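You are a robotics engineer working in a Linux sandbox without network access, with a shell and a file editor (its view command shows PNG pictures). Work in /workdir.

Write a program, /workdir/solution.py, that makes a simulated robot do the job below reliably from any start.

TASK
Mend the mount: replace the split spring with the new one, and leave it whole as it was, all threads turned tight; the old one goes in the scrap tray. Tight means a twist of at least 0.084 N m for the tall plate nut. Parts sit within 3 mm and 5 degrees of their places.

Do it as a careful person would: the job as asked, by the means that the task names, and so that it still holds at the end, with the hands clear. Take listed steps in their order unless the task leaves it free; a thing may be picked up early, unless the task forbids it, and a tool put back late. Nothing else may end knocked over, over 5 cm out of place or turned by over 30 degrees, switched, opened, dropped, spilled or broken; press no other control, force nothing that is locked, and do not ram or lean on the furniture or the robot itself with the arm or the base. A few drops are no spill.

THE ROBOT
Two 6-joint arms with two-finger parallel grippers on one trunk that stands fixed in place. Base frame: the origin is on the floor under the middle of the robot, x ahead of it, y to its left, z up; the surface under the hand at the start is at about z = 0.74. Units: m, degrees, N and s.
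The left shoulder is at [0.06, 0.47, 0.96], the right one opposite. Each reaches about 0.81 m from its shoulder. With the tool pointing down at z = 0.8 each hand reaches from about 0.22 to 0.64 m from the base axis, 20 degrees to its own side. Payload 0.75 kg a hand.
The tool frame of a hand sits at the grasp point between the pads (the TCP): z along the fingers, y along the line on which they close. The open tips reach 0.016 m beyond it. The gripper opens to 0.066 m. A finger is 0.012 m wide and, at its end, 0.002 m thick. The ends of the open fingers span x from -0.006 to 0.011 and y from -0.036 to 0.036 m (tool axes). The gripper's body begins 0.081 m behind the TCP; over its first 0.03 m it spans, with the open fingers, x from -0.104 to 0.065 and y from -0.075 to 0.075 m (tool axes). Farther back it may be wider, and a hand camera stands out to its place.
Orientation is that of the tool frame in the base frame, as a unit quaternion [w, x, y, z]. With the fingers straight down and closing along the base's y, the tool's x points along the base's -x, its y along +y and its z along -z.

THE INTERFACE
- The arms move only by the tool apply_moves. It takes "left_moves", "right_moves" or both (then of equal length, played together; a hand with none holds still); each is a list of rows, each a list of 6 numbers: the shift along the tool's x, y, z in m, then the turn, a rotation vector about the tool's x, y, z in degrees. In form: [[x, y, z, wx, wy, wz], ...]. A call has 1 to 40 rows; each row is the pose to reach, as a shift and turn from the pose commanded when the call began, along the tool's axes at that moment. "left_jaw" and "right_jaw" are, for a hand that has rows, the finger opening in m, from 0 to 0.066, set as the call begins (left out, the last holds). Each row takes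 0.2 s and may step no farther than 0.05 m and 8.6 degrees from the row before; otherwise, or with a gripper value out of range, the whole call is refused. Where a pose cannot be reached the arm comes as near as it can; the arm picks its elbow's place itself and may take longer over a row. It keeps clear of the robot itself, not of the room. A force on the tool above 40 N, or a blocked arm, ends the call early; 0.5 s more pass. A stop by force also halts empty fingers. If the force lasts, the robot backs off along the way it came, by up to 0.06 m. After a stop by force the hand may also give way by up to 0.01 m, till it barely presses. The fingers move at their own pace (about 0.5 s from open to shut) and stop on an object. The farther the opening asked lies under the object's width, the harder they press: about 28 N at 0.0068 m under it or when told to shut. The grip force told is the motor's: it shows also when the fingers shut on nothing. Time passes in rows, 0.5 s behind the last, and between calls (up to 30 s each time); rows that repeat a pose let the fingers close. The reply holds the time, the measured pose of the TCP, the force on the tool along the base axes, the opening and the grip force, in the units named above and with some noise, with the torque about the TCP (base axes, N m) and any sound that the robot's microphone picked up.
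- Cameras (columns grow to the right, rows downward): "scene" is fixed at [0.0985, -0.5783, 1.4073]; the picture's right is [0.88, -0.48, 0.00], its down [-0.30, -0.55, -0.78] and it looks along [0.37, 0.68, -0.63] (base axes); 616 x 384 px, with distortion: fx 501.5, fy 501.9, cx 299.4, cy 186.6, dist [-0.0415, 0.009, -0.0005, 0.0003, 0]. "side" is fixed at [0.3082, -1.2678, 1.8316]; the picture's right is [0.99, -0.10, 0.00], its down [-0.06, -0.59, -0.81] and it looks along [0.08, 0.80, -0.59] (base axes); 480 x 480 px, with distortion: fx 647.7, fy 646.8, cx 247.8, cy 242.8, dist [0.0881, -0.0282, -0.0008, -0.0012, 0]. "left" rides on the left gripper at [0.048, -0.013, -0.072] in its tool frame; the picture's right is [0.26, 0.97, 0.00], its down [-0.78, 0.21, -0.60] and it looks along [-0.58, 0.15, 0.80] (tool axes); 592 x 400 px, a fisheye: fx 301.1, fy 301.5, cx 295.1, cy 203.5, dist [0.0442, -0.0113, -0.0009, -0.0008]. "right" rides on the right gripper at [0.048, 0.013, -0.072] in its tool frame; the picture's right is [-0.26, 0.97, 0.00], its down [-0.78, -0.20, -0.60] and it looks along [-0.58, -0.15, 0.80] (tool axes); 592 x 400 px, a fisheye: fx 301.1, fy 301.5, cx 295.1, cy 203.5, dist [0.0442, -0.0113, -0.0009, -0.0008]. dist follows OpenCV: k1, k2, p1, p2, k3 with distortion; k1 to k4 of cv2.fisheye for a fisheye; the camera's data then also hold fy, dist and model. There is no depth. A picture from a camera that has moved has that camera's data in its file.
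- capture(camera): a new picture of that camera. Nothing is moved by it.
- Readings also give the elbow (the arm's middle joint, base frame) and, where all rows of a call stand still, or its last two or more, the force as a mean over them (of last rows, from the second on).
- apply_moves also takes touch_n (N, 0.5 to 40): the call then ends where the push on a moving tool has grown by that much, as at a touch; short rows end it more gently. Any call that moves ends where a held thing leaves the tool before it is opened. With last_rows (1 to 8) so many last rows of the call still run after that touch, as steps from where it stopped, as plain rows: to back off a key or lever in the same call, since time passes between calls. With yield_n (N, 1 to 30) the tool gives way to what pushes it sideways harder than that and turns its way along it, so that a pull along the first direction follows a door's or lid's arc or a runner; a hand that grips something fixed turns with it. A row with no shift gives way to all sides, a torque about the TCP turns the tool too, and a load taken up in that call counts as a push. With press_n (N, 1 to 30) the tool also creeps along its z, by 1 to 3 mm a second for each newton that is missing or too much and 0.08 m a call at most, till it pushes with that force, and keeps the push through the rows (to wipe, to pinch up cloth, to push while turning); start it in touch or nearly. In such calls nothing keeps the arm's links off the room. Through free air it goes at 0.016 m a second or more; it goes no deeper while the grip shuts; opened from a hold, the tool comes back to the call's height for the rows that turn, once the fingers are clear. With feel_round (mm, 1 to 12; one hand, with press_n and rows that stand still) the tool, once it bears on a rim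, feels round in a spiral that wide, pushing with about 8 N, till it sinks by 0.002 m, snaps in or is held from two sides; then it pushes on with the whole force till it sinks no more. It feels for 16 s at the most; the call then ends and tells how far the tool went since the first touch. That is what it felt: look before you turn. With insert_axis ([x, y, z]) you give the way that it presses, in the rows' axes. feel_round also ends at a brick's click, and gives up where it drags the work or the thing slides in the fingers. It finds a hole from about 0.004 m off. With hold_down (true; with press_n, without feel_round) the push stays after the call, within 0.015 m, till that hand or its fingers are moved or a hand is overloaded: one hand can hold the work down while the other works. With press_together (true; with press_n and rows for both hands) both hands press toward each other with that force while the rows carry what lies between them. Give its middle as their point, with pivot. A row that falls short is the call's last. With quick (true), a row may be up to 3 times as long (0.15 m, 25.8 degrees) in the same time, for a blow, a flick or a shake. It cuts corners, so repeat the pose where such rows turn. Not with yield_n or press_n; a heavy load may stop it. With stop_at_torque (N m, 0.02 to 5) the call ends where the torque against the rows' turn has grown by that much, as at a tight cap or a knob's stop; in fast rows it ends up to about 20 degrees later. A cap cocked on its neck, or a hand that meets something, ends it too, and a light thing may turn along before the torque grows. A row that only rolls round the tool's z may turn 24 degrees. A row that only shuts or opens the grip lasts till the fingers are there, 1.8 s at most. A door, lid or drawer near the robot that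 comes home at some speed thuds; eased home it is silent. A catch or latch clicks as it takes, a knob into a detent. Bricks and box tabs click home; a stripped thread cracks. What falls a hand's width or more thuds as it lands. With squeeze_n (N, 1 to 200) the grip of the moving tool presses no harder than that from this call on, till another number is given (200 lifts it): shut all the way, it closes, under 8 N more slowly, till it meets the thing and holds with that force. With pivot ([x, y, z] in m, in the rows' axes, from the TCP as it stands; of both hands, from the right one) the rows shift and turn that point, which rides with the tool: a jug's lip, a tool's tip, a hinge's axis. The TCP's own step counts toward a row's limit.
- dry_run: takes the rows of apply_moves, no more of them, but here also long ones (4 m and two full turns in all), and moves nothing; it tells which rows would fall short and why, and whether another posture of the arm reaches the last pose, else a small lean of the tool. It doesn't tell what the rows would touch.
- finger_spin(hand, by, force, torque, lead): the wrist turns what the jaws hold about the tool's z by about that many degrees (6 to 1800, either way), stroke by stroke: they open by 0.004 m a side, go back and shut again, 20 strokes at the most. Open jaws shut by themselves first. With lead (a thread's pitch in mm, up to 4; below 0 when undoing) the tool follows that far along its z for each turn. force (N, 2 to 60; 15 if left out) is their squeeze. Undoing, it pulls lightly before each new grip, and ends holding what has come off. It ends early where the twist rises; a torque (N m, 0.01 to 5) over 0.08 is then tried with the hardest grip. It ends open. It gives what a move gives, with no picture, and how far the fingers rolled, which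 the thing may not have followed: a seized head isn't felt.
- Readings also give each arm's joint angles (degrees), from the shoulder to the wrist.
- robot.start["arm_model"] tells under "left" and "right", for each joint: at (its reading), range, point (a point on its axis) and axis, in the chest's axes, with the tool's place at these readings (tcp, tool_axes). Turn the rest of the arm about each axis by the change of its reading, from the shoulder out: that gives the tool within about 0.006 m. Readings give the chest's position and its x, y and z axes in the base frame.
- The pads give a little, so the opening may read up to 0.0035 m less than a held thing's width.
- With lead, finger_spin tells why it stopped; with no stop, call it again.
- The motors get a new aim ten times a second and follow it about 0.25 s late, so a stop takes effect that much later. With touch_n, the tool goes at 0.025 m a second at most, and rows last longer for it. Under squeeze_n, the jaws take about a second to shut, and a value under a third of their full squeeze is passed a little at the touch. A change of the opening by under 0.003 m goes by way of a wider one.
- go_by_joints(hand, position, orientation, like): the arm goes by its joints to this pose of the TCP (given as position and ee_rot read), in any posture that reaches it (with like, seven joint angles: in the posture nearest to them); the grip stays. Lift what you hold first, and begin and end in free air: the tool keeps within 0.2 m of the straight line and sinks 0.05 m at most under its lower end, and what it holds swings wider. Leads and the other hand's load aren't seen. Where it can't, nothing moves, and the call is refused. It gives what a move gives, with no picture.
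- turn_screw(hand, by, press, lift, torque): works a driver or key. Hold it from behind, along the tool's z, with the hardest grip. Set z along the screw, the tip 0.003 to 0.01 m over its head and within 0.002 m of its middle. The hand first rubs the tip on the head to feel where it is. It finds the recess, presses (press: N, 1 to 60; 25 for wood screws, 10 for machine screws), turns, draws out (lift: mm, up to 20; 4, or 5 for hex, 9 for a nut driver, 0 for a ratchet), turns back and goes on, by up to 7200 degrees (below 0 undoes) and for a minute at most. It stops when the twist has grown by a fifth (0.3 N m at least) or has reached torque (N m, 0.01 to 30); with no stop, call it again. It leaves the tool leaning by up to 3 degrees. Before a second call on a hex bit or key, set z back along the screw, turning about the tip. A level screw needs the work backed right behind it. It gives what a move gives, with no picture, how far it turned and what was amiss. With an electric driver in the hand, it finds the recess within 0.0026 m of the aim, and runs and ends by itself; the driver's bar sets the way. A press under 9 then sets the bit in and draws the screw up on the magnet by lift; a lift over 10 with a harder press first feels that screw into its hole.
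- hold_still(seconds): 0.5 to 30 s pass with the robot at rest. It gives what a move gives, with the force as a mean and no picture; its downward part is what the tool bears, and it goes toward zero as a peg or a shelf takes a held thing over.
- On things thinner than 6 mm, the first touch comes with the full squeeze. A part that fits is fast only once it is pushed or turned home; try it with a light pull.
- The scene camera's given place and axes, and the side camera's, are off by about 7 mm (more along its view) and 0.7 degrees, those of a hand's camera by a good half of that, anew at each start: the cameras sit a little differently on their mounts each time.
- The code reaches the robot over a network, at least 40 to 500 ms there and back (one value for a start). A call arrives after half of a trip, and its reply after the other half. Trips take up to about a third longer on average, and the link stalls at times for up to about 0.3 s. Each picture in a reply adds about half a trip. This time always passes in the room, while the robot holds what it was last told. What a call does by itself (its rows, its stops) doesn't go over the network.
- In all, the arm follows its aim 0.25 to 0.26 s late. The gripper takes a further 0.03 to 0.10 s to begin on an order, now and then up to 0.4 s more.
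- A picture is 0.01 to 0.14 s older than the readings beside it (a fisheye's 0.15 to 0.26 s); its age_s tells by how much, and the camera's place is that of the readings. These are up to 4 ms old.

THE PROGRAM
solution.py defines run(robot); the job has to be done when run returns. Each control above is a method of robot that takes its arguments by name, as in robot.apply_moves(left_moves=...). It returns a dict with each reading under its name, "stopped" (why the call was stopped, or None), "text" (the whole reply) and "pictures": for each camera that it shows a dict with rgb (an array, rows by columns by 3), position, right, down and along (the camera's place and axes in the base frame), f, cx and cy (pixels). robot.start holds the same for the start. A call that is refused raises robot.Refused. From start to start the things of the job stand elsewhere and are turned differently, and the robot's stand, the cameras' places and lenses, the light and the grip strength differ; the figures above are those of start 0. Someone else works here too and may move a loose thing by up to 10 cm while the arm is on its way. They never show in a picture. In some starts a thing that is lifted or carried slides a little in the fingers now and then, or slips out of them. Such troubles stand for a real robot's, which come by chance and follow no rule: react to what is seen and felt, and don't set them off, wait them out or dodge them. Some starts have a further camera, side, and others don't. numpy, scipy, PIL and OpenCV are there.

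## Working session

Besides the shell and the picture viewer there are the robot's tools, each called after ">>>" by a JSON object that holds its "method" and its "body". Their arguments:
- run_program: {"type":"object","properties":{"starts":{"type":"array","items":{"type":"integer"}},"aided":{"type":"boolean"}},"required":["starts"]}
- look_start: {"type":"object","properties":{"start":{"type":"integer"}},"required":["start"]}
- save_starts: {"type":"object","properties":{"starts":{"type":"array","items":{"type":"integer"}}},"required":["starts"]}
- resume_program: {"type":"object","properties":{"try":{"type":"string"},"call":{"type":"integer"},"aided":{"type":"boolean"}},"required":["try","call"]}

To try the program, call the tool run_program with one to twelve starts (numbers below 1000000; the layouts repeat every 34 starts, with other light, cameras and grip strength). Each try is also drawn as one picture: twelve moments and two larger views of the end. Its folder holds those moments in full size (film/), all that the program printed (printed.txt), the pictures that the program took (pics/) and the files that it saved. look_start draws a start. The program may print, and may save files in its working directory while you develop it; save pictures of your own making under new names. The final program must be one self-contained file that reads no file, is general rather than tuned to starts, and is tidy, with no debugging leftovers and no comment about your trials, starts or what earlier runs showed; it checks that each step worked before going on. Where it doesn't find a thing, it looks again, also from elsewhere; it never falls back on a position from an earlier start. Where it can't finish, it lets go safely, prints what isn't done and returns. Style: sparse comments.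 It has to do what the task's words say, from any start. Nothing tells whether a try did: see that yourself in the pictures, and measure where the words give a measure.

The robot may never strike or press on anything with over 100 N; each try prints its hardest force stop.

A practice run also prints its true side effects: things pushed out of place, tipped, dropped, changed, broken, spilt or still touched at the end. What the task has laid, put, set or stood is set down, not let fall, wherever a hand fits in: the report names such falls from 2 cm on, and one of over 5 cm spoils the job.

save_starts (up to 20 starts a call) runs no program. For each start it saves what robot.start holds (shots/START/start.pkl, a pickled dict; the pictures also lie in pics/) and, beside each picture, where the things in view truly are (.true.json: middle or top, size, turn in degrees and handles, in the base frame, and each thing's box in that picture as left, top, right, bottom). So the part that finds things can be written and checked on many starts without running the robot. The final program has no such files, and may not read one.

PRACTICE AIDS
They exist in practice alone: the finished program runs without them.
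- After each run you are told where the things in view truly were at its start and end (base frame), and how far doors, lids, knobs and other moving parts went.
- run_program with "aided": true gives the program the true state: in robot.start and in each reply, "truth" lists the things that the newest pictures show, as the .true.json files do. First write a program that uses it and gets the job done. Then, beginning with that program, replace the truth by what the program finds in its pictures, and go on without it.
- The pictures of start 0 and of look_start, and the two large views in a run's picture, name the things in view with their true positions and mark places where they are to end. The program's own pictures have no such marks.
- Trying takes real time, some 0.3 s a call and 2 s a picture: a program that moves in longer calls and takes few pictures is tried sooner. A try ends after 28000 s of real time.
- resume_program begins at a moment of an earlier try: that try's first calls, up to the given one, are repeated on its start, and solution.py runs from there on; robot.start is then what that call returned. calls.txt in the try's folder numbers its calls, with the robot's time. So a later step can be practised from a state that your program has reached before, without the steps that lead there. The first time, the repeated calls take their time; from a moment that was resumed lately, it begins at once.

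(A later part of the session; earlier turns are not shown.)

```bash
cd /workdir && sed -n 1,420p src/e_job.py
```

```text
# ---------------------------------------------------------------- the job

# How far a part may lie from where it is expected, along and about its own axes.
ON_STUD = [1e-3, 1e-3, 0.7, 1e-3, 1e-3, 10]
ON_STUDS = [0.7, 0.7, 0.1, 1e-3, 1e-3, 1]
LOOSE = [3, 3, 1e-3, 1e-3, 1e-3, 6]
NUT_IN_HAND = [2, 0.3, 1e-3, 1e-3, 1e-3, 0.5]
SHEET_IN_HAND = [3, 0.4, 1.5, 0.5, 3, 0.7]

REACH = 576.0                  # the stretch up to which an arm moves finely
CRUISE = 118.0                 # the height of the TCP on its way
SEAT = RAIL_TOP + 2 * SHEET    # where a tight nut stands
THREAD = 2160.0                # the turn from a tight nut to a free one
ROLL_END = 166.0
TIGHT = 2.0                    # the wrist trails its command by this much at about 0.2 N m
LEVELS = (0.0, REST_TOP, TABLE, TRAY_FLOOR, BASE_TOP, RAIL_TOP, RAIL_TOP + SHEET, SEAT, STUD_TOP)


def good(score, least, share=0.4):
    return score[0] >= least and score[0] >= share * score[1]


def nut_height(turned):
    """Where a nut stands that is turned so far from tight."""
    return SEAT + PITCH * np.clip(turned, 0, THREAD) / 360


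def grasp(body, turn, lean=0.0):
    """The tool's pose in the frame of a body that it grips. A lean lifts the camera's side."""
    tips, middle = dict(nut=(4, 1), plate=(0.5, 3)).get(body.name, (-1.5, 3))
    return flat(0, 0, tips, turn) @ pose(rotation=rot((0, lean, 0)) @ DOWN) @ pose((-middle, 0, -TIP))


def clearance(body):
    return min(66.0, body.size[1] + 10)


class Job:
    def __init__(self, robot):
        self.robot = robot
        self.compass = Compass()
        self.left, self.right = self.arms = Arm(robot, 'left', self.compass), Arm(robot, 'right', self.compass)
        self.board, self.mount = make_board(), make_mount()
        self.old = make_sheet('split spring', 'steel', 123, 58, flat(0, 0, RAIL_TOP, 90))
        self.new = make_sheet('new spring', 'black', 123, 58, flat(95, -240, REST_TOP, 90))
        self.tray = make_tray(flat(-25, 250, 0))
        self.plates = [make_sheet('plate', 'steel', 58, 24, flat(0, y, RAIL_TOP + SHEET)) for y in (-46, 46)]
        self.nuts = [make_nut(flat(x, y, SEAT)) for x, y in STUDS]
        self.parts = {self.new: LOOSE, self.tray: LOOSE, self.old: ON_STUDS,
                      **dict.fromkeys(self.plates, ON_STUDS), **dict.fromkeys(self.nuts, ON_STUD)}

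    @property
    def bodies(self):
        return [self.board, self.mount, *self.parts]

    def other(self, arm):
        return self.left if arm is self.right else self.right

    def ground(self, points, without):
        """The height of whatever lies at these points."""
        tops = [b.pose[2, 3] + prism.top_over(carry(inv(b.pose), points))
                for b in self.bodies if b not in (without, self.left.held, self.right.held) for prism in b.prisms]
        return np.maximum(np.max(tops, 0), TABLE)

    # ---- looking

    def find_mount(self, arm, view):
        """Look for the mount anywhere on the table. Returns the tool's pose in the world, or None."""
        if arm.held:
            view.place(view.tool, arm)
            view.hide(arm.held)
        view.tool, fits = arm.reading, []
        for place in islice(view.likely_places(self.mount, (450, 0), 320, 750.0), 3):
            for turn in (0, 180):
                view.tool = inv(place @ flat(0, 0, 0, turn)) @ arm.reading
                fixed = [self.mount] + [b for b in self.parts if self.parts[b] in (ON_STUD, ON_STUDS)]
                score = view.fit([self.board] + fixed, dict.fromkeys(fixed), [40, 40, 40, 8, 8, 8], None,
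                                 (16, 14, 10, 6, 4, 3, 3))
                if good(score[self.mount], 150, 0.58):
                    fits.append((score[self.mount][0], view.tool))
        return max(fits, key=lambda f: f[0])[1] if fits else None

    def survey(self, arm):
        """Look for the mount from several places high over the table."""
        for x, y in ((330, 90), (280, 40), (330, 160), (380, 60)):
            self.make_way(arm)
            arm.move(arm.to_world(pose((x, np.copysign(y, arm.points[1, 1]), 980), DOWN)))
            tool = self.find_mount(arm, arm.view())
            if tool is not None:
                return tool
        raise Trouble('the mount was not found')

    def get_bearings(self):
        unsure = []
        for arm in self.arms:
            picture = self.robot.start['pictures'][arm.side]
            arm.eye = find_eye(picture, arm.side)
            tool = self.find_mount(arm, View(picture, arm.reading, arm.eye, arm.opening))
            if tool is None:
                unsure.append(arm)
            else:
                arm.seen_at(tool)
            arm.resync()
        for arm in unsure:
            arm.seen_at(self.survey(arm))

    def mount_moved(self, back):
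        """Carry what has stayed behind into the mount's new frame."""
        for body in [self.board] + [b for b in self.parts if self.parts[b] is LOOSE]:
            body.pose = back @ body.pose
        for gauge in (self.compass, *self.arms):
            gauge.shift_world(back)

    def relocate(self, arm):
        """Find the mount anew."""
        tool = self.survey(arm)
        back = levelled(tool, 0) @ inv(levelled(arm.tool, 0))
        if norm(gap(arm.tool, tool) * [1, 1, 0, 0, 0, 3]) > 25:
            self.mount_moved(back)
        arm.seen_at(tool)

    def look(self, arm, subject=None):
        """Take a picture, and correct the arm's pose and that of the parts in view.

        Returns the view and the bodies that showed where they were expected.
        """
        view, best, least = arm.view(), arm.tool, 40
        view.place(best, arm)
        for shift in (np.zeros(3), view.sweep(self.bodies, self.mount, 30)):
            view.place(pose(-shift) @ arm.tool, arm)
            score = view.fit(self.bodies, {self.mount: None}, [5, 5, 5, 1.5, 1.5, 2], arm.held, (14, 8, 5, 3))[self.mount]
            if good(score, least, 0.3):
                best, least = view.tool, 1.15 * score[0] + 15
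        view.place(best, arm)
        before = {b: b.pose for b in self.parts if b is not arm.held and norm(b.pose[:2, 3] - arm.tool[:2, 3]) < 130}
        if subject in before and self.parts[subject] is LOOSE:
            subject.pose = pose(view.sweep(self.bodies, subject, min(30, subject.size[0]))) @ subject.pose
        slack = {self.mount: None, **{b: self.parts[b] for b in before}}
        score = view.fit(self.bodies, slack, [5, 5, 3, 1.5, 1.5, 1.5], arm.held)
        seen = [b for b in before if good(score[b], 15)]
        if good(score[self.mount], 60):
            seen.append(self.mount)
            arm.seen_at(view.tool)
        elif subject in seen and score[subject][0] >= 40 and self.parts[subject] is LOOSE:
            # A loose part tells the hand's height and lean, but not where on the board both are.
            back = pose((arm.tool - view.tool)[:3, 3] * [1, 1, 0])
            seen, subject.pose = [subject], back @ subject.pose
            arm.seen_at(back @ view.tool, False)
        else:
            seen = []
        for body in before:
            if body not in seen:
                body.pose = before[body]
        view.place(arm.tool, arm)
        if arm.held and self.check_grip(arm, view):
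            seen.append(arm.held)
        return view, seen

    def check_grip(self, arm, view):
        """Find how the held part lies in the fingers: it may have slid along them, or tipped."""
        body, fits = arm.held, []
        if body.name == 'nut':
            rounds = [[(0, 0, 0)], [(x, 0, 0) for x in (-3, 3, -6, 6)]]
        else:
            along = np.array([0, -1, 1, -2, 2, -3, 3]) * body.size[0] / 16
            rounds = [[(x, 0, 0) for x in along],
                      [(x, z, tilt) for x in along[[0, 3, 4]] for z in (0, -5, -10) for tilt in (0, -9, 9, -18, 18, -27, 27)]]
        for starts in rounds:
            for x, z, tilt in starts:
                body.pose = view.tool @ nudged(arm.grip @ flat(x * (body.name != 'nut'), 0, 0), (x * (body.name == 'nut'), 0, z, 0, tilt, 0))
                score = view.fit(self.bodies, {body: self.parts[body]}, reaches=(7, 5, 3) if body.name == 'nut' else (14, 7, 4, 3))[body]
                if good(score, 6):
                    fits.append((score[0] - 0.3 * score[1] - abs(x) / 3 - abs(z) - abs(tilt) / 2, good(score, 25, 0.65), inv(view.tool) @ body.pose))
            if fits and max(fits, key=lambda f: f[0])[1]:
                break
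        if fits:
            arm.grip = max(fits, key=lambda f: f[0])[2]
        body.pose = view.tool @ arm.grip
        return bool(fits)

    def identify(self, view, body, radius):
        """Look in a picture for a part that lies on anything within that distance of its last place."""
        def borne(place):
            points = body.footprint((-2, -2))
            below = self.ground(carry(place, points), body) - place[2, 3]
            rests = points[abs(below) < 3]
            return len(rests) and norm(rests.mean(0)) < body.size[1] / 5 and (below > 3).mean() < 0.2

        def try_out(places, least, share):
            for place in islice(filter(borne, places), 6):
                body.pose = place @ flat(0, 0, 0, body.period * round(wrap(yaw_of(before) - yaw_of(place)) / body.period))
                score = view.fit(self.bodies, {body: [6, 6, 1e-3, 1e-3, 1e-3, 20]})[body]
                if good(score, least, share):
                    fits.append((score[0] ** 2 / score[1], body.pose))

        before, fits = body.pose, []
        levels = (0.0,) if body is self.tray else LEVELS
        try_out([at_height(before, level) for level in levels], 15, 0.4)
        view.balance(self.bodies)
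        for other in self.parts:
            if other is not body and (other.stuff == body.stuff or other in (arm.held for arm in self.arms)):
                view.hide(other)
        for level in levels:
            on_green = level in (0, REST_TOP) and body is not self.tray
            try_out(view.likely_places(body, before[:2, 3], radius, level, on_green), 35 if body.name == 'nut' else 60, 0.55)
        body.pose = max(fits, key=lambda f: f[0])[1] if fits else before
        return bool(fits)

    def search(self, body):
        """Look for a part from several sides with a free hand, near its last place first."""
        place = flat(*body.pose[:2, 3], 0)
        arm = min((a for a in self.arms if not a.held), key=lambda a: a.stretch(place @ grasp(body, 0)))
        way = place[:2, 3] - arm.shoulder
        for back, swing, height, radius in ((50, 0, 160, 140), (70, 50, 170, 140), (70, -50, 170, 140),
                                            (100, 0, 260, 450), (60, 70, 260, 450), (60, -70, 260, 450)):
            over = place @ flat(0, 0, height, np.degrees(np.arctan2(way[1], way[0])) + swing) @ pose((-back, 0, 0), DOWN)
            over[0, 3] = max(over[0, 3], -170)
            while arm.stretch(over) > REACH:
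                over[:2, 3] += 0.02 * (arm.shoulder - over[:2, 3])
            self.make_way(arm)
            arm.move(over, jaw=66)
            if self.identify(self.look(arm)[0], body, radius):
                return
        raise Trouble(f'the {body.name} was not found')

    def spot(self, arm, body):
        """See to it that a part's place is known. False if the arm had to go and search."""
        view, seen = self.look(arm, body)
        if self.parts[body] is not LOOSE:
            if self.mount in seen:
                return True
            self.relocate(arm)
        elif body in seen or self.identify(view, body, 130):
            return True
        else:
            self.search(body)
        return False

    # ---- moving

    def rise(self, arm):
        if arm.tool[2, 3] < CRUISE - 12:
            arm.move(at_height(arm.tool, CRUISE), pace=15)

    def rest(self, arm):
        home = arm.to_world(pose((260, np.copysign(270, arm.points[1, 1]), 1010), DOWN))
        if norm(arm.tool[:3, 3] - home[:3, 3]) > 40:
            self.rise(arm)
            arm.move(home)

    def make_way(self, arm):
        self.rest(self.other(arm))
        self.rise(arm)

    def travel(self, arm, target, **options):
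        """Go to the cruising height over the target."""
        self.make_way(arm)
        arm.move(at_height(target, CRUISE), **options)

    def crowded(self, body, place):
        """Whether anything stands where open fingers need room round a body at that place."""
        funnel = carry(place, np.vstack([body.footprint((6 + 0.2 * h, 12 + 0.4 * h)) + UP * h for h in (1, 9, 15, 26)]))
        return (self.ground(funnel, body) > funnel[:, 2]).any()

    def effort(self, arm, body, place, hold):
        """How awkward a grasp is: far out, at the end of the wrist's roll, facing away from the mount, or cramped."""
        tool = place @ hold
        facing = tool[:2, 0] @ tool[:2, 3] / (norm(tool[:2, 3]) + 30)
        excess = max(0.0, arm.stretch(tool) - REACH)
        cramped = body.name == 'nut' and self.crowded(body, flat(*place[:3, 3], yaw_of(tool)))
        return 3 * excess - 3 * facing + (excess < 30 and 100 * (abs(arm.roll_for(tool)) > 150)) + 60 * cramped

    def placing(self, arm, body, place, hold):
        """The effort of putting the body there, and its pose; a nut may face any way."""
        places = [place @ flat(0, 0, 0, turn) for turn in range(0, 360, 60 if body.name == 'nut' else 360)]
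        return min(((self.effort(arm, body, p, hold), p) for p in places), key=lambda c: c[0])

    def plan(self, body, goal, arms):
        """The arm and the grasp with which the body is best taken to the goal."""
        def cost(arm, turn, lean):
            hold = grasp(body, turn, lean)
            return lean + self.effort(arm, body, body.pose, hold) + min(self.placing(arm, body, goal, hold)[0], 70)

        leans = (0,) if body.name == 'nut' else range(0, 31, 3)
        choices = [(arm, turn, lean) for arm in arms for turn in np.arange(0, 360, body.period) for lean in leans]
        arm, turn, lean = min(choices, key=lambda c: cost(*c))
        return arm, grasp(body, turn, lean)

    def reach_for(self, arm, body, hold):
        """Bring the open fingers round a part. Fails where it has moved."""
        expected = body.pose
        self.travel(arm, body.pose @ hold, jaw=66)
        for height in (24, 0):
            if not self.spot(arm, body) or norm(gap(expected, body.pose)) > 25:
                return False
            target = body.pose @ hold
            if height:
                arm.move(raised(target, height), pace=15, jaw=clearance(body))
        arm.move(raised(target, 13), pace=5)
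        arm.settle(raised(target, 13), 1.8, 4)
        beside = carry(body.pose, [(0, side * (body.size[1] / 2 + 4), 0) for side in (-1, 1)])
        if self.parts[body] is ON_STUD or self.ground(beside, body).max() < body.pose[2, 3] - 2:
            arm.move(target, pace=4)
            arm.settle(target, 1.5, 2)
            return True

        def tips_below(tool):
            return body.pose[2, 3] - carry(tool, (-2.5, 0, TIP))[2]

        touched = arm.touch_down(raised(target, tips_below(target) + 1.5))
        if touched and abs(tips_below(arm.tool)) < 5:
            arm.relax()
            arm.seen_at(raised(arm.tool, tips_below(arm.tool)), False)
            return True
        return False

    def take_over(self, arm, body):
        """Note a part as held; the fingers have drawn it into their middle."""
        grip = inv(arm.tool) @ body.pose
        across = min((rot(UP * a) @ [0, 1, 0] for a in np.arange(0, 360, body.period)), key=lambda v: -(grip[:3, :3] @ v)[1])
        turn = np.degrees(np.arctan2(-across[0], across[1])) if body.name == 'nut' else 0.0
        R = grip[:3, :3] @ rot(UP * turn)
        R = Rotation.align_vectors([[0, np.sign(R[1, 1]), 0]], [R[:, 1]])[0].as_matrix() @ R
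        arm.held, arm.grip = body, pose(grip[:3, 3] * [1, 0, 1], R)
        self.parts[body] = NUT_IN_HAND if body.name == 'nut' else SHEET_IN_HAND

    def let_go(self, arm, slack, level):
        body = arm.held
        arm.relax()
        body.pose = levelled(arm.tool @ arm.grip, level)
        arm.held, self.parts[body] = None, slack
        arm.jaws(clearance(body), 2)
        arm.move(raised(arm.tool, 30), pace=8)

    def pick(self, body, goal, arms=None):
        """Grip a part so that it can be taken to the goal. Returns the arm."""
        for _ in range(8):
            arm, hold = self.plan(body, goal, arms or self.arms)
            if self.reach_for(arm, body, hold):
                arm.jaws(0, 3)
                if -2.5 < arm.opening - body.size[1] < 0.2:
                    self.take_over(arm, body)
                    return arm
                arm.jaws(clearance(body), 2)
        raise Trouble(f'the {body.name} could not be gripped')

    def lift(self, arm):
        """Draw the held part straight up, easing it where it binds."""
        start = arm.tool
        for _ in range(12):
            height = arm.tool[2, 3] - start[2, 3]
            if height > 24:
                return self.rise(arm)
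            arm.move(raised(start, height + (-3 if arm.bearing < -13 else 10)), pace=4)
        raise Trouble(f'the {arm.held.name} is stuck')

    def set_down(self, arm, place):
        body = arm.held
        place = self.placing(arm, body, place, inv(arm.grip))[1]
        self.travel(arm, place @ inv(arm.grip))
        self.look(arm)
        arm.move(raised(place @ inv(arm.grip), 15), pace=15)
        self.look(arm)
        if not arm.touch_down(place @ inv(arm.grip), 20):
            raise Trouble(f'the {body.name} met nothing to lie on')
        self.let_go(arm, LOOSE, place[2, 3])
        self.spot(arm, body)

    def parking(self, arm, body, near):
        """The free place on the board within the arm's reach that is nearest to that point."""
        others = [b for b in self.nuts + self.plates if b is not body and self.parts[b] is LOOSE]
        places = [self.board.pose @ flat(x, y, 0, yaw) for x in range(-140, -19, 5) for y in range(-300, 301, 10)
                  for yaw in ((0,) if body.name == 'nut' else (90, 0))]
        for place in sorted(places, key=lambda p: norm(p[:2, 3] - near)):
            if (arm.stretch(place @ grasp(body, 0)) < REACH
                    and all(norm(place[:2, 3] - b.pose[:2, 3]) > (body.size[0] + b.size[0]) / 2 + 20 for b in others)
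                    and self.ground(carry(place, body.footprint((2, 2))), body).min() > -1
                    and not self.crowded(body, place)):
                return place
        raise Trouble(f'there is no room for the {body.name}')

    def fetch(self, body, goal):
        """Lift a part with an arm that can take it to the goal, by way of the board's front if need be."""
        for _ in range(3):
            arm = self.pick(body, goal)
            self.lift(arm)
            hold = inv(arm.grip)
            there = self.placing(arm, body, goal, hold)[1] @ hold
            if arm.stretch(there) < REACH + 20 and (body.name == 'nut' or abs(arm.roll_for(there)) < ROLL_END):
                return arm
            self.set_down(arm, self.parking(arm, body, (-110, np.clip(arm.tool[1, 3], -60, 60))))
        raise Trouble(f'the {body.name} cannot be brought to its place')

    def put_aside(self, body):
        arm = min(self.arms, key=lambda a: a.stretch(body.pose @ grasp(body, 0)))
        near = (-110, np.copysign(30 if body.name == 'nut' else 140, arm.points[1, 1]))
        arm = self.unscrew(body) if self.parts[body] is ON_STUD else self.pick(body, self.parking(arm, body, near), [arm])
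        self.lift(arm)
        self.set_down(arm, self.parking(arm, body, near))

    def scrap(self, spring):
        inside = flat(0, 0, TRAY_FLOOR, 90)
        arm = self.fetch(spring, self.tray.pose @ inside)
        for _ in range(4):
            expected = self.tray.pose
            self.travel(arm, expected @ inside @ inv(arm.grip))
            if self.spot(arm, self.tray) and norm(gap(expected, self.tray.pose)) < 15:
                break
        self.set_down(arm, self.tray.pose @ inside)
        if norm(spring.pose[:2, 3] - self.tray.pose[:2, 3]) > 45 or spring.pose[2, 3] > TRAY_FLOOR + 1:
            raise Dropped('the split spring has missed the tray')

    def slide_mount(self, spring, shift):
        """Draw the whole mount along the board by its spring, with the arm that works most in line."""
        place = spring.pose
        arm = max(self.arms, key=lambda a: abs(shift[:2] @ a.shoulder) / norm(a.shoulder))
        self.pick(spring, pose(shift) @ place, [arm])
        arm.held, start = None, arm.tool
        for _ in range(4):
            arm.move(raised(pose(shift) @ start, 4), pace=2)
```

```bash
cd /workdir && sed -n '421,$p' src/e_job.py
```

```text
            if norm(arm.tool[:2, 3] - start[:2, 3] - shift[:2]) < 5:
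                break
        arm.relax()
        back = levelled(start @ arm.grip, 0) @ inv(levelled(arm.tool @ arm.grip, 0))
        arm.held = spring
        self.let_go(arm, ON_STUDS, RAIL_TOP)
        spring.pose = place
        self.mount_moved(back)
        self.spot(arm, spring)

    def draw_near(self):
        """Slide the mount, if need be, till an upright hand reaches every nut with ease."""
        def stretch(shift):
            return max(min(arm.stretch(pose(shift) @ nut.pose @ grasp(nut, 0)) for arm in self.arms) for nut in self.nuts)

        for _ in range(2):
            if stretch(np.zeros(3)) > REACH + 12:
                shifts = np.mgrid[-42:1:3, -42:43:3, 0:1].reshape(3, -1).T.astype(float)
                self.slide_mount(self.old, min(shifts, key=lambda s: norm(s) + 5 * max(0, stretch(s) - REACH)))

    def slide_back(self):
        for _ in range(2):
            if norm(self.board.pose[:2, 3]) > 12:
                self.slide_mount(self.new, self.board.pose[:3, 3])

    # ---- nuts

    def round_nut(self, nut, roll):
        """Bring the open fingers round a nut on its stud, with the wrist rolled about that far."""
        for _ in range(4):
            arm = min(self.arms, key=lambda a: a.stretch(nut.pose @ grasp(nut, 0)))
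            hold = min((grasp(nut, a) for a in range(0, 360, 60)), key=lambda h: abs(arm.roll_for(nut.pose @ h) - roll))
            if self.reach_for(arm, nut, hold):
                return arm
        raise Trouble('a nut was not seen on its stud')

    def regrip(self, arm, nut, angle, turned):
        """Open, roll by a whole number of flats and centre on the nut, which is turned so far from tight."""
        room = ROLL_END - np.sign(angle) * arm.command[5]
        arm.roll(np.sign(angle) * min(abs(angle), room // 60 * 60), jaw=clearance(nut))
        nut.pose = flat(*nut.pose[:2, 3], nut_height(turned), yaw_of(arm.tool))
        self.look(arm)
        arm.settle(nut.pose @ grasp(nut, 180), 1.7, 2, 4)

    def stroke(self, arm, angle):
        """Grip the nut and turn it. Returns how far it went."""
        before = arm.q[5]
        arm.roll(angle, jaw=0)
        return abs(arm.q[5] - before) if arm.opening > 10 else 0.0

    def comes_away(self, arm):
        """Pull lightly at what the fingers hold."""
        command, taken, start = arm.command, arm.taken, arm.tool
        for _ in range(4):
            arm.move(at_height(start, arm.tool[2, 3] + 4))
            if arm.bearing < -10.5:
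                break
            if arm.tool[2, 3] > start[2, 3] + 3.5:
                return True
        arm.send([command])
        arm.taken = taken
        return False

    def unscrew(self, nut):
        """Turn a nut off its stud. Returns the arm, which holds it."""
        arm = self.round_nut(nut, 135)
        self.regrip(arm, nut, 0, 0)
        turned = self.stroke(arm, -ROLL_END - arm.command[5])
        for _ in range(16):
            flats = round((THREAD + 150 - turned) / 60)
            self.regrip(arm, nut, 60 * ((flats - 1) % 5 + 1) if flats > 2 else 240, turned)
            went = self.stroke(arm, -ROLL_END - arm.command[5])
            turned += went
            if went and turned > THREAD - 60:
                nut.pose = flat(*nut.pose[:2, 3], nut_height(turned), yaw_of(arm.tool))
                self.take_over(arm, nut)
                if self.comes_away(arm):
                    return arm
                arm.held, self.parts[nut] = None, ON_STUD
        raise Trouble('a nut did not come off')

    def start_nut(self, nut, stud):
        """Set a nut on its stud and turn it till the thread has taken. Returns the arm."""
        for _ in range(4):
            arm = self.fetch(nut, flat(*stud, STUD_TOP))
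            self.travel(arm, flat(*stud, STUD_TOP, yaw_of(arm.tool @ arm.grip)) @ inv(arm.grip))
            for _ in range(3):
                arm.roll(-ROLL_END - arm.command[5])
                top = flat(*stud, STUD_TOP, yaw_of(arm.tool @ arm.grip))
                if not self.present(arm, top) or abs(arm.grip[0, 3]) > 3.5:
                    break
                if arm.touch_down(raised(top @ inv(arm.grip), -1), 3):
                    self.look(arm)
                    if norm(nut.pose[:2, 3] - stud) < 2:
                        arm.roll(2 * ROLL_END, pace=15)
                        if not self.comes_away(arm):
                            arm.held, self.parts[nut], nut.pose = None, ON_STUD, top
                            return arm
                arm.move(raised(arm.tool, 12), pace=4)
            self.rise(arm)
            self.set_down(arm, self.parking(arm, nut, (-110, stud[1])))
        raise Trouble('a nut did not take')

    def tighten(self, arm):
        """Turn on by small steps till the wrist trails, or the nut prises the fingers apart. False if the stroke ends first."""
        snug = arm.opening
        while arm.command[5] < ROLL_END - 3 and arm.opening > 10:
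            lag, snug = arm.command[5] - arm.q[5], min(snug, arm.opening)
            if lag > TIGHT or (lag > 0.65 * TIGHT and arm.opening > snug + 0.6):
                return True
            if arm.opening > 13.3:
                break
            arm.roll(min(np.clip(11 * (TIGHT + 0.25 - lag), 3, 14), ROLL_END - arm.command[5]))
        return False

    def screw_on(self, nut, stud):
        arm = self.start_nut(nut, stud)
        turned = THREAD - 2 * ROLL_END
        for _ in range(14):
            self.regrip(arm, nut, -300, turned)
            turned -= self.stroke(arm, np.clip(turned - 25, 0, ROLL_END - arm.command[5]))
            if turned < 60 and self.tighten(arm):
                self.regrip(arm, nut, 0, 0)
                if nut.pose[2, 3] < SEAT + 1:
                    nut.pose = at_height(nut.pose, SEAT)
                    arm.move(raised(arm.tool, 25), pace=8)
                    return
        raise Trouble('a nut did not seat')

    # ---- onto the studs

    def present(self, arm, top):
        """Hold a part just over the place where it meets the studs. False if it does not show in the hand."""
        for _ in range(3):
            arm.move(raised(top @ inv(arm.grip), 14), pace=6)
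            if self.mount in self.look(arm)[1]:
                break
            self.relocate(arm)
            self.travel(arm, top @ inv(arm.grip))
        arm.move(raised(top @ inv(arm.grip), 5), pace=6)
        _, seen = self.look(arm)
        arm.settle(raised(top @ inv(arm.grip), 5), 0.6, 3)
        return arm.held in seen

    def ease_over(self, arm, top):
        """Lower a sheet onto the studs, and shift it till they enter its holes."""
        if arm.touch_down(raised(top @ inv(arm.grip), -1), 4):
            self.look(arm)
            for _ in range(4):
                if (arm.tool @ arm.grip)[2, 3] > STUD_TOP - 4:
                    arm.move(at_height(top @ inv(arm.grip), arm.tool[2, 3] - (arm.bearing < 6)), pace=2)
        return (arm.tool @ arm.grip)[2, 3] < STUD_TOP - 4

    def put_on(self, body, seat):
        top = at_height(seat, STUD_TOP)
        arm = self.fetch(body, seat)
        self.travel(arm, top @ inv(arm.grip))
        self.look(arm)
        for _ in range(10):
            self.present(arm, top)
            if self.ease_over(arm, top):
                arm.touch_down(at_height(seat @ inv(arm.grip), arm.tool[2, 3] - 3), 30)
                self.look(arm)
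                if body.pose[2, 3] < seat[2, 3] + 4 and norm(gap(body.pose, seat)[3:]) < 6:
                    self.let_go(arm, ON_STUDS, seat[2, 3])
                    body.pose = seat
                    return
        raise Trouble(f'the {body.name} did not go over the studs')

    # ---- the whole

    def persist(self, step, body, *details):
        """Do a step with a part, and take the part up again whenever it slips away."""
        for _ in range(5):
            try:
                return step(body, *details)
            except Dropped as trouble:
                print(trouble)
                for arm in self.arms:
                    if arm.held:
                        body.pose, arm.held = levelled(arm.tool @ arm.grip, 0), None
                    self.rise(arm)
                self.parts[body] = LOOSE
                self.search(body)
        raise Trouble(f'the {body.name} keeps slipping away')

    def steps(self):
        steps = [('finding the mount', self.get_bearings), ('bringing it within reach', self.draw_near)]
        steps += [(f'taking off a {body.name}', self.persist, self.put_aside, body) for body in self.nuts + self.plates]
        steps += [('scrapping the split spring', self.persist, self.scrap, self.old),
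                  ('fitting the new spring', self.persist, self.put_on, self.new, self.old.pose)]
        steps += [('fitting a plate', self.persist, self.put_on, plate, plate.pose) for plate in self.plates]
        steps += [('screwing on a nut', self.persist, self.screw_on, nut, stud) for nut, stud in zip(self.nuts, STUDS)]
        return steps + [('sliding the mount back', self.slide_back)]

    def withdraw(self):
        """Put down whatever is held, and take both hands clear."""
        def park(arm):
            if arm.held:
                self.lift(arm)
                self.set_down(arm, self.parking(arm, arm.held, arm.tool[:2, 3]))

        def lower(arm):
            if arm.held:
                arm.touch_down(arm.tool, arm.tool[2, 3] + 30)

        def release(arm):
            arm.held = None
            if arm.reply[arm.side + '_gripper_force'] > 5:
                arm.jaws(min(66, arm.opening + 12), 2)

        for action in (park, lower, release, self.rest):
            for arm in self.arms:
                try:
                    action(arm)
                except (Trouble, self.robot.Refused) as trouble:
                    print(f'While withdrawing: {trouble}.')


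def run(robot):
    job = Job(robot)
    steps = job.steps()
    try:
        while steps:
            _, step, *details = steps[0]
            step(*details)
            steps.pop(0)
    except (Trouble, robot.Refused) as trouble:
        print(f'Stopped: {trouble}. Not done: {"; ".join(step[0] for step in steps)}.')
    job.withdraw()
```

```bash
cd /workdir && cat dev.py exp1.py mk.sh bench.py ed.py sec.sh mont.py; cat t24.py
```

```text
import pickle, time, traceback
np.set_printoptions(suppress=True, linewidth=220, precision=1)
LOG = []
CUR = {'depth': 0}
TRACE = open('trace.txt', 'w', buffering=1)
def tr(*a): print(' ' * CUR['depth'], *a, file=TRACE)
class Spy:
    def __init__(s, robot): s.r = robot; s.start = robot.start; s.Refused = robot.Refused; s.n = 0; s.t = 0
    def __getattr__(s, name):
        f = getattr(s.r, name)
        def g(**kw):
            r = f(**kw); s.n += 1; s.t = r.get('time_s', s.t)
            LOG.append(('call', s.n, name, kw, {k: v for k, v in r.items() if k != 'pictures' or name == 'capture'}))
            if name != 'capture':
                extra = [l for l in r['text'].split('\n') if not l.startswith(('left_', 'right_', 'chest', 'time_s', 'stops so far', 'stopped in')) and 'joints allow' not in l]
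                if extra or r['stopped']: tr('!!#%d %s t=%s stopped=%s | %s' % (s.n, name, r.get('time_s'), (r['stopped'] or '')[:110], ' / '.join(extra)[:200]))
            return r
        return g
def wrap_method(cls, name):
    def deco(f):
        old = getattr(cls, name)
        setattr(cls, name, lambda self, *a, **k: f(old, self, *a, **k))
    return deco
def state(arm):
    r, s = arm.reply, arm.side
    T = arm.tool @ arm.grip if arm.held else arm.tool @ pose((0, 0, TIP))
    return '%s %s%s y%.1f q6 %.0f lag %.1f o%.1f/%.0f Fz%.0f T%.2f' % (s[0], 'H' if arm.held else 't', T[:3, 3], yaw_of(T), arm.q[5], arm.command[5] - arm.q[5], arm.opening, r[s + '_gripper_force'], r[s + '_force'][2], r[s + '_ft_torque'][2])
@wrap_method(Arm, 'send')
def _(old, arm, commands, **k):
    c0, q0, t0 = arm.command, arm.q, arm.taken
    r = old(arm, commands, **k)
    LOG.append(('send', arm.robot.n, arm.side, c0, q0, t0, np.array(commands), arm.q, arm.taken, r, k, arm.held.name if arm.held else None))
    import sys
    tr('#%d' % arm.robot.n, sys._getframe(2).f_code.co_name, state(arm))
    return r
@wrap_method(View, 'fit')
def _(old, view, *a, **k):
    r = old(view, *a, **k)
    if len(r) > 2: view.score = r
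    return r
@wrap_method(Job, 'look')
def _(old, job, arm, *a, **k):
    T = arm.tool; g = arm.grip; pre = {b: b.pose for b in job.nuts if job.parts[b] is ON_STUD and norm(b.pose[:2, 3] - T[:2, 3]) < 10}
    r = old(job, arm, *a, **k); view, seen = r
    tr('#%d LOOK' % job.robot.n, 'corr', gap(T, view.tool), ' '.join('%s%d/%d' % (b.name[:2], *s) for b, s in view.score.items() if s[1] > 14 and (b in (job.mount, *a, *pre))) + ('' if job.mount in seen else ' NOMOUNT'),
       ('grip%s %s G%s H%s' % ('' if arm.held in seen else ' UNSEEN', gap(g, arm.grip)[[0, 2, 4]], arm.grip[[0, 2], 3], arm.held.pose[:3, 3])) if arm.held else '', *['nutz %.2f>%.2f dyaw %.0f' % (p[2, 3], b.pose[2, 3], gap(p, b.pose)[5]) for b, p in pre.items()])
    LOG.append(('look', job.robot.n, arm.side, T, view.tool, arm.eye, arm.opening, [(b.name, b.pose) for b in job.bodies], arm.grip, job.bodies.index(arm.held) if arm.held else None))
    cv2.imwrite('look_%04d.jpg' % job.robot.n, overlay(view, job.bodies)[..., ::-1])
    return r
def short(x):
    if isinstance(x, Body): return '%s%s' % (x.name, x.pose[:3, 3].round())
    if isinstance(x, Arm): return x.side
    if isinstance(x, np.ndarray) and x.shape == (4, 4): return str(x[:3, 3].round())
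    if isinstance(x, tuple): return '(' + ', '.join(short(y) for y in x) + ')'
    return '%.1f' % x if isinstance(x, float) else str(x)[:30]
for name in [n for n in vars(Job) if callable(vars(Job)[n]) and n not in ('__init__', 'look', 'effort', 'placing', 'rest', 'make_way', 'rise', 'travel', 'steps', 'take_over', 'let_go', 'spot', 'regrip', 'other', 'ground', 'check_grip', 'persist', 'stroke', 'parking', 'crowded')]:
    def make(name):
        def f(old, job, *a, **k):
            tr('>', name, short(a), 't=%.0f' % job.robot.t); CUR['depth'] += 1
            try: r = old(job, *a, **k)
            finally: CUR['depth'] -= 1
            if r is not None: tr('<', name, short(r))
            return r
        return f
    wrap_method(Job, name)(make(name))
STARTS = {0: [0.3075, 0.1739, 1.0794, 0.2695, -0.104, 1.0837], 1: [0.3587, 0.2122, 1.0124, 0.2586, -0.1285, 1.0969], 2: [0.3036, 0.1818, 1.0687, 0.3422, -0.0811, 1.0302], 3: [0.2659, 0.1144, 1.0789, 0.3388, -0.0974, 1.0328], 4: [0.2722, 0.0965, 1.0754, 0.3378, -0.0985, 0.9707], 5: [0.3229, 0.1432, 0.9924, 0.3272, -0.1316, 1.0204], 6: [0.3201, 0.1487, 1.0129, 0.2691, -0.105, 1.0673], 7: [0.2997, 0.1877, 1.0957, 0.2771, -0.0778, 1.0586], 8: [0.2636, 0.1199, 1.0686, 0.3792, -0.1721, 0.9989], 9: [0.3295, 0.1262, 1.0269, 0.3355, -0.1075, 1.0218], 10: [0.3109, 0.1672, 1.0612, 0.2733, -0.0921, 1.0542], 11: [0.2668, 0.1122, 1.0631, 0.2672, -0.1088, 1.0638], 12: [0.3134, 0.1639, 1.0791, 0.3897, -0.1451, 0.9698], 13: [0.3631, 0.2064, 1.0154, 0.3437, -0.0766, 1.036], 14: [0.3031, 0.1817, 1.0714, 0.2712, -0.0986, 1.062], 15: [0.3619, 0.2075, 1.0181, 0.3825, -0.1637, 0.9708], 16: [0.3195, 0.15, 1.0325, 0.2705, -0.1004, 1.077], 17: [0.3082, 0.1741, 1.0959, 0.3228, -0.1438, 1.059], 18: [0.271, 0.1002, 1.0828, 0.3329, -0.1164, 1.0421],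 19: [0.3605, 0.2106, 1.0456, 0.2619, -0.1202, 1.0877], 20: [0.4183, 0.2886, 1.0449, 0.3468, -0.0618, 1.0114], 21: [0.3665, 0.1998, 1.0065, 0.3293, -0.1254, 1.0021], 22: [0.3315, 0.1206, 0.9984, 0.3153, -0.1594, 1.0423], 23: [0.2944, 0.1956, 1.1012, 0.3918, -0.1404, 0.9706], 24: [0.3096, 0.1697, 1.0554, 0.2711, -0.0984, 1.0724], 25: [0.3856, 0.285, 1.0608, 0.3509, -0.0231, 0.9693], 26: [0.3113, 0.1668, 1.0494, 0.3428, -0.0815, 1.01], 27: [0.3938, 0.2042, 1.0102, 0.347, -0.0627, 1.0356], 28: [0.3274, 0.1323, 1.0291, 0.3975, -0.1231, 0.97], 29: [0.3325, 0.1174, 1.0202, 0.3279, -0.1301, 1.0559], 30: [0.3102, 0.1701, 1.0956, 0.3765, -0.179, 0.9989], 31: [0.3518, 0.2251, 1.0399, 0.3457, -0.0663, 1.0163], 32: [0.3862, 0.1569, 0.9708, 0.3847, -0.1598, 0.9714], 33: [0.3754, 0.2719, 1.0608, 0.3485, -0.0538, 1.0064]}
def start_id(robot):
    p = np.r_[robot.start['left_position'], robot.start['right_position']]
    return min(STARTS, key=lambda k: norm(p - STARTS[k]))
final_run = run
def run(robot):
    spy = Spy(robot)
    try: experiment(spy); print('done', spy.n, spy.t)
    except Trouble as e: print('Trouble', e, spy.n, spy.t); tr(traceback.format_exc())
    except Exception as e: print(traceback.format_exc()[-600:]); tr(traceback.format_exc())
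    finally: pickle.dump((LOG, {k: v for k, v in robot.start.items()}), open('log.pkl', 'wb'))
def experiment(robot):
    final_run(robot)
#!/bin/bash
cd /workdir; cat src/*.py dbg.py dev.py "$@" > solution.py; python -c "import ast;ast.parse(open('solution.py').read())"
exec(open('load.py').read())
import time, random, os
class FArm:
    def __init__(s, view, tool, held, grip): s.v=view; s.tool=tool; s.held=held; s.grip=grip; s.side='left'
    def view(s):
        import copy
        v=copy.copy(s.v); v.clear=v.clear.copy(); v.tool=s.tool; return v
    def seen_at(s, tool, by_mount=True): s.tool=tool
def cases(runs, pred):
    for run in runs:
        LOG,st,calls=getlog(run)
        for l in LOG:
            if l[0]=='look' and pred(run,l): yield run,LOG,st,calls,l
def setup(LOG,st,calls,l):
    view,poses,grip,held,T=getview(LOG,calls,l[1])
    job,h=getjob(st,poses,held)
    for b in job.parts:
        if b is h: job.parts[b]=NUT_IN_HAND if b.name=='nut' else SHEET_IN_HAND
        elif b.pose[2,3]<30: job.parts[b]=LOOSE
        else: job.parts[b]=ON_STUD if b.name=='nut' else ON_STUDS
    return job,view,h,grip
def sub(path, a, b):
    path='/workdir/'+path
    s=open(path).read(); assert s.count(a)==1,(path,s.count(a),a); open(path,'w').write(s.replace(a,b))
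def between(path, a, b, new):
    path='/workdir/'+path
    s=open(path).read(); assert s.count(a)==1,(path,s.count(a),a); i=s.index(a); j=s.index(b,i); open(path,'w').write(s[:i]+new+s[j:])
J='src/e_job.py'; A='src/d_arm.py'; V='src/c_vision.py'; M='src/b_model.py'; G='src/a_geometry.py'
#!/bin/bash
# sec.sh run name k : k-th top-level section of that name
awk -v n="$2" -v k="$3" '/^ > /{ if ($2==n) {c++; on=(c==k)} else on=0 } on' runs/$1/trace.txt | grep -vE '> (plan|close_on|lift|parking)|< (close_on|parking)' | sed -E 's/^ +//; s/  +/ /g; s/\[ /[/g; s/ lag / l/; s/ (ne|tr)[0-9]+\/[0-9]+//g' | cut -c1-${4:-170}
import cv2, numpy as np, sys
# mont.py scale cols run:n run:n ...
k=float(sys.argv[1]); cols=int(sys.argv[2]); ims=[]
for a in sys.argv[3:]:
    r,n=a.split(':'); r=r if '_' in r else r
    im=cv2.resize(cv2.imread(f'runs/{r}/look_{int(n):04d}.jpg'),None,fx=k,fy=k,interpolation=cv2.INTER_AREA)
    cv2.putText(im,a,(30,im.shape[0]-10),0,.5,(0,255,255),1); ims.append(im)
while len(ims)%cols: ims.append(0*ims[0])
cv2.imwrite('tmp/a.jpg',np.vstack([np.hstack(ims[i:i+cols]) for i in range(0,len(ims),cols)]))
import re,glob
for f in sorted(glob.glob('runs/01[34]_*/trace.txt')):
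    L=[re.sub(r' +',' ',l.strip()).replace('[ ','[') for l in open(f)]
    for i,l in enumerate(L):
        if l.startswith('< pick') and 'jaws' in L[i-1]:
            o=float(re.search(r' o([\d.]+)',L[i-1])[1])
            if o<20: continue
            j=i-1; zs=[]
            while 'LOOK' not in L[j]:
                m=re.search(r'(\w+) [lr] t\[\S+ \S+ (\S+?) ?\].*Fz(-?\d+)',L[j])
                if m: zs.append('%s%s/%s'%(m[1][0] if m[1]!='move' else '',m[2],m[3]))
                j-=1
            G=[];slip=''
            for l2 in L[i:i+40]:
                m=re.search(r'G\[(\S+) (\S+?) ?\]',l2)
                if m: G.append(m[2])
                if 'left the tool' in l2: slip='SLIP'; break
                if len(G)==2 or 'jaws' in l2: break
            if G or slip: print(f[5:-10],L[i-1].split()[0],'o%.1f'%o,' '.join(zs[::-1][-5:]),'G',*G,slip)
```

```bash
cd /workdir && cat load.py dbg.py; python t24.py | tail -70
```

```text
import sys,pickle,glob; sys.path.insert(0,'/workdir')
exec(''.join(open(f).read() for f in sorted(glob.glob('/workdir/src/*.py'))+['/workdir/dbg.py']))
from tools import *
np.set_printoptions(suppress=True,linewidth=220,precision=2)
class Fake:
    def __init__(s,st): s.start=st
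def getlog(run):
    LOG,st=pickle.load(open(f'/workdir/runs/{run}/log.pkl','rb')); return LOG,st,{l[1]:l for l in LOG if l[0]=='call'}
def getview(LOG,calls,n):
    l=[l for l in LOG if l[0]=='look' and l[1]==n][0]
    _,n,side,T,tool,eye,opening,poses,grip,held=l
    return View(calls[n][4]['pictures'][side],tool,eye,opening),poses,grip,held,T
def getjob(st,poses,held=None):
    job=Job(Fake(st))
    for b,(name,p) in zip(job.bodies,poses): b.pose=p
    return job,(job.bodies[held] if held else None)
def overlay(view, bodies, wanted=None, k=2):
    im = cv2.resize(view.rgb.astype(np.uint8), None, fx=k, fy=k, interpolation=cv2.INTER_CUBIC)
    owner, points, uv, normals, contrast = view.outline(bodies, wanted or [b for b in bodies if b.name != 'board'])
    if len(uv):
        off, found = view.edge_offsets(uv, normals, contrast, 3)
        for u, o, f in zip(uv, off, found):
            cv2.circle(im, tuple(((u + .5) * k - .5).round().astype(int).tolist()), 1, (0, 255, 255) if f > .5 and abs(o) < .9 else (255, 0, 255), -1)
    return im
013_start31 #262 o22.9 63.8/4 53.5/2 53./9 j53.3/9 G 18.3 18.3 
013_start31 #282 o57.0 57.2/4 44.3/3 j43.8/4 G 12.8 12.9 
013_start33 #228 o23.1 67.9/4 53./3 51.2/8 j51.9/8 G 14.9 15. 
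013_start33 #250 o23.1 65.2/3 54.1/4 51.1/4 50.8/11 j52.3/11 G 15.5 15.1 
013_start33 #270 o57.0 57.2/4 44.8/4 j44.2/7 G 14.6 14.6 
013_start5 #248 o22.8 64.9/2 55.6/4 51.6/3 51.3/12 j51.7/8 G 16.8 17.2 
013_start5 #273 o22.7 66.6/3 52.1/4 51.4/7 51.3/9 j52.6/6 G 15.8 16.1 
013_start5 #295 o57.1 55.1/2 45.3/3 t43.5/3 j43.3/3 G 13.9 13.8 
013_start6 #247 o22.9 64.2/2 52.9/3 51.2/7 51.1/11 j51.9/8 G 16.8 17.2 
013_start6 #273 o23.0 52.9/4 51.7/4 51.7/7 51.4/11 j52./13 G 15.6 16.7 
013_start6 #295 o57.3 55.1/3 43.4/4 j43./6 G 14.1 14. 
014_start13 #236 o23.4 67./4 51.8/3 51.7/8 r51.8/1 j52./0 G 16.4 17. 
014_start13 #259 o23.4 65.4/3 52.6/4 51.6/8 r51.8/-1 j52.3/0 G 16.6 16.5 
014_start13 #280 o57.1 57./4 44.1/4 j42.7/3 G 13.2 13.2 
014_start13 #304 o57.3 18.3/2 6.2/3 j6./2 G 14.4 14.4 
014_start13 #347 o23.1 12.5/4 1.3/3 0.9/15 r1.2/-4 j-0./1 G 17.4 17.6 
014_start13 #383 o23.1 t12.4/2 2.1/4 0.2/8 r0.3/-6 j1.3/-0 G 17.8 17.9 
014_start19 #228 o23.0 51.6/6 51.6/8 51.4/14 r51.7/-1 j51.8/1 G 16. 15.8 
014_start19 #253 o23.1 61.9/4 52.9/2 51.5/9 r51.6/1 j52.3/-0 G 16.2 16.5 
014_start19 #278 o57.3 52.9/2 t54.2/-1 47./2 t44.4/1 j44.3/2 G 15.1 15.1 
014_start19 #302 o57.1 18.6/3 6.2/3 j6.2/3 G 13.6 13.6 
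014_start19 #333 o23.0 12.6/3 1./5 0.7/12 r1.5/-2 j0.3/1 G 16.9 17. 
014_start19 #375 o22.6 14.1/3 0.6/6 0.7/13 r0.8/-1 j0.1/0 G 17.2 17.4 
014_start2 #217 o23.0 51.7/2 51.8/4 51.7/10 r55.3/0 j51.4/3 G 19.1 20.3 
014_start2 #241 o22.9 54.7/4 51.8/2 51.3/11 r51.4/0 j52.5/-1 G 18.9 20.1 
014_start2 #263 o57.1 58.1/4 43.2/3 j42.5/6 G 13.2 13.2 
014_start2 #287 o57.0 20.2/3 6./4 j6.1/3 G 14.5 14.4 
014_start20 #233 o23.2 54.5/3 52.8/8 52.4/10 r52.6/2 j52.3/1 G 16. 16.3 
014_start20 #257 o23.3 53.6/4 51.9/7 51.7/14 r52./0 j52.6/0 G 16.5 17.5 
014_start20 #279 o57.2 56.9/3 44.3/4 j43.4/5 G 13.4 13.5 
014_start20 #303 o57.2 20.3/4 6.5/3 j5.1/5 G 13.5 13.5 
014_start20 #362 o57.2 1.5/3 -0.6/5 -0.8/8 r-0.7/-1 j1.2/-0 G 18. 18. 
014_start23 #242 o23.3 54.6/6 54.7/7 54.6/12 r55./1 j51.9/0 G 16.3 17.5 
014_start23 #266 o23.3 t64.2/3 52.7/4 52.5/12 r52.8/1 j52.3/0 G 17.2 17.6 
014_start23 #289 o57.3 56.7/2 44.3/3 t43./1 j42.8/4 G 11.3 11.2 
014_start23 #314 o57.2 17.8/4 8.2/3 t6.6/2 j5.9/3 G 15. 15. 
014_start23 #349 o23.1 12.5/4 2.5/13 r5.3/-7 j0.3/0 G 19.5 20.3 
014_start23 #383 o23.4 t11.4/4 2.7/5 2.2/13 r4.8/-6 j0.2/-0 G 18.6 19.9 
014_start25 #218 o23.0 63.6/2 54.3/3 52.3/8 r52.4/0 j52.1/-0 G 15.8 15.9 
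014_start25 #242 o23.1 t64.3/1 55./3 52.4/10 r52.6/-0 j52.4/-0 G 16.3 16. 
014_start25 #263 o56.8 57./3 44.3/4 j44.1/5 G 13.8 13.8 
014_start25 #287 o57.2 17.1/2 8.1/3 j8.2/4 G 14.8 14.1 
014_start25 #311 o57.4 10.8/3 1.9/6 1.6/8 r1.7/1 j1./0 G SLIP
014_start3 #273 o23.0 65.7/-2 t65.1/-4 53./4 r52.9/2 j51.8/2 G 16.5 17.2 
014_start3 #298 o23.4 65./4 54.2/5 53.9/11 r53.9/2 j52.1/2 G 17. 16.7 
014_start3 #319 o57.4 57.1/3 43.5/3 j42.4/4 G 10.3 10.3 
014_start3 #343 o57.0 20.8/3 6.2/4 j6.2/6 G 12.5 12.5 
014_start3 #377 o23.5 13./2 3.6/11 r3.6/-4 j0.4/0 G 16.3 16.4 
014_start3 #411 o23.2 13.3/4 3.5/13 r3.7/-5 j0.4/-0 G 17.2 17.6 
014_start33 #230 o23.2 51.6/4 51.4/8 51.2/13 r51.4/0 j52./-0 G 16.3 16.9 
014_start33 #254 o23.1 54.8/3 51.8/3 50.9/12 r51.2/-2 j52.5/0 G 15.5 15.3 
014_start33 #275 o57.6 58.1/3 44.5/3 j44./4 G 14.6 14.6 
014_start33 #300 o57.2 19.8/3 t18.6/1 4.4/4 j4.7/2 G 14. 14. 
014_start33 #338 o23.1 14.8/4 1.6/10 r1.8/-3 j0.5/-0 G 17.1 17.4 
014_start33 #372 o23.0 13.1/4 t12.5/-2 1.9/4 r2.4/-7 j1.2/-1 G 18.2 18.3 
014_start5 #256 o23.0 66.4/4 52.7/4 50.5/9 r52./-1 j51.8/3 G 17.5 18.4 
014_start5 #283 o23.2 53.3/1 51.3/2 51.1/5 r51./-0 j52.3/0 G 15.9 16.6 
014_start5 #308 o57.3 41.7/2 t39.3/2 t41.8/-1 t45.2/1 j45.9/-0 G 16.1 
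014_start6 #249 o22.9 62.7/2 55./3 51./8 r51.8/-1 j52.4/-0 G 18.1 18.4 
014_start6 #276 o23.1 51.3/6 51.3/8 51./10 r51.1/1 j52.4/0 G 16. 17.1 
014_start6 #298 o57.3 57.1/4 43.8/3 j42.8/3 G 13.8 13.9 
014_start6 #323 o57.1 19.1/2 5.5/3 j5.4/2 G 12.6 12.6 
014_start6 #362 o23.2 13.4/3 1./6 1./15 r2./-2 j0.2/0 G 17.1 17.1 
014_start6 #396 o23.0 13.3/4 0.9/5 0.7/16 r0.8/-1 j0.2/1 G 17.4 17.7 
014_start7 #233 o23.0 54.1/4 50.7/4 50.6/11 r50.9/1 j52./1 G 18.8 19. 
014_start7 #257 o23.1 52.1/3 51.4/5 51.1/13 r51.3/-1 j52.5/0 G 16. 15.3 
014_start7 #282 o57.2 t42.1/3 t41.5/2 t41./1 t44.9/1 j45./1 G 15.4 15.5 
014_start7 #307 o57.1 18.8/2 4.4/3 j4.5/4 G 13.6 12.7 
014_start7 #393 o23.0 12.6/4 1.1/4 -0.5/12 r-0.4/-4 j0.6/-0 G 17.8 18.2 
014_start7 #432 o23.0 2.8/3 -0.2/3 -0.4/11 r-0.4/-4 j1./-0 G 17.8 17.9 
```

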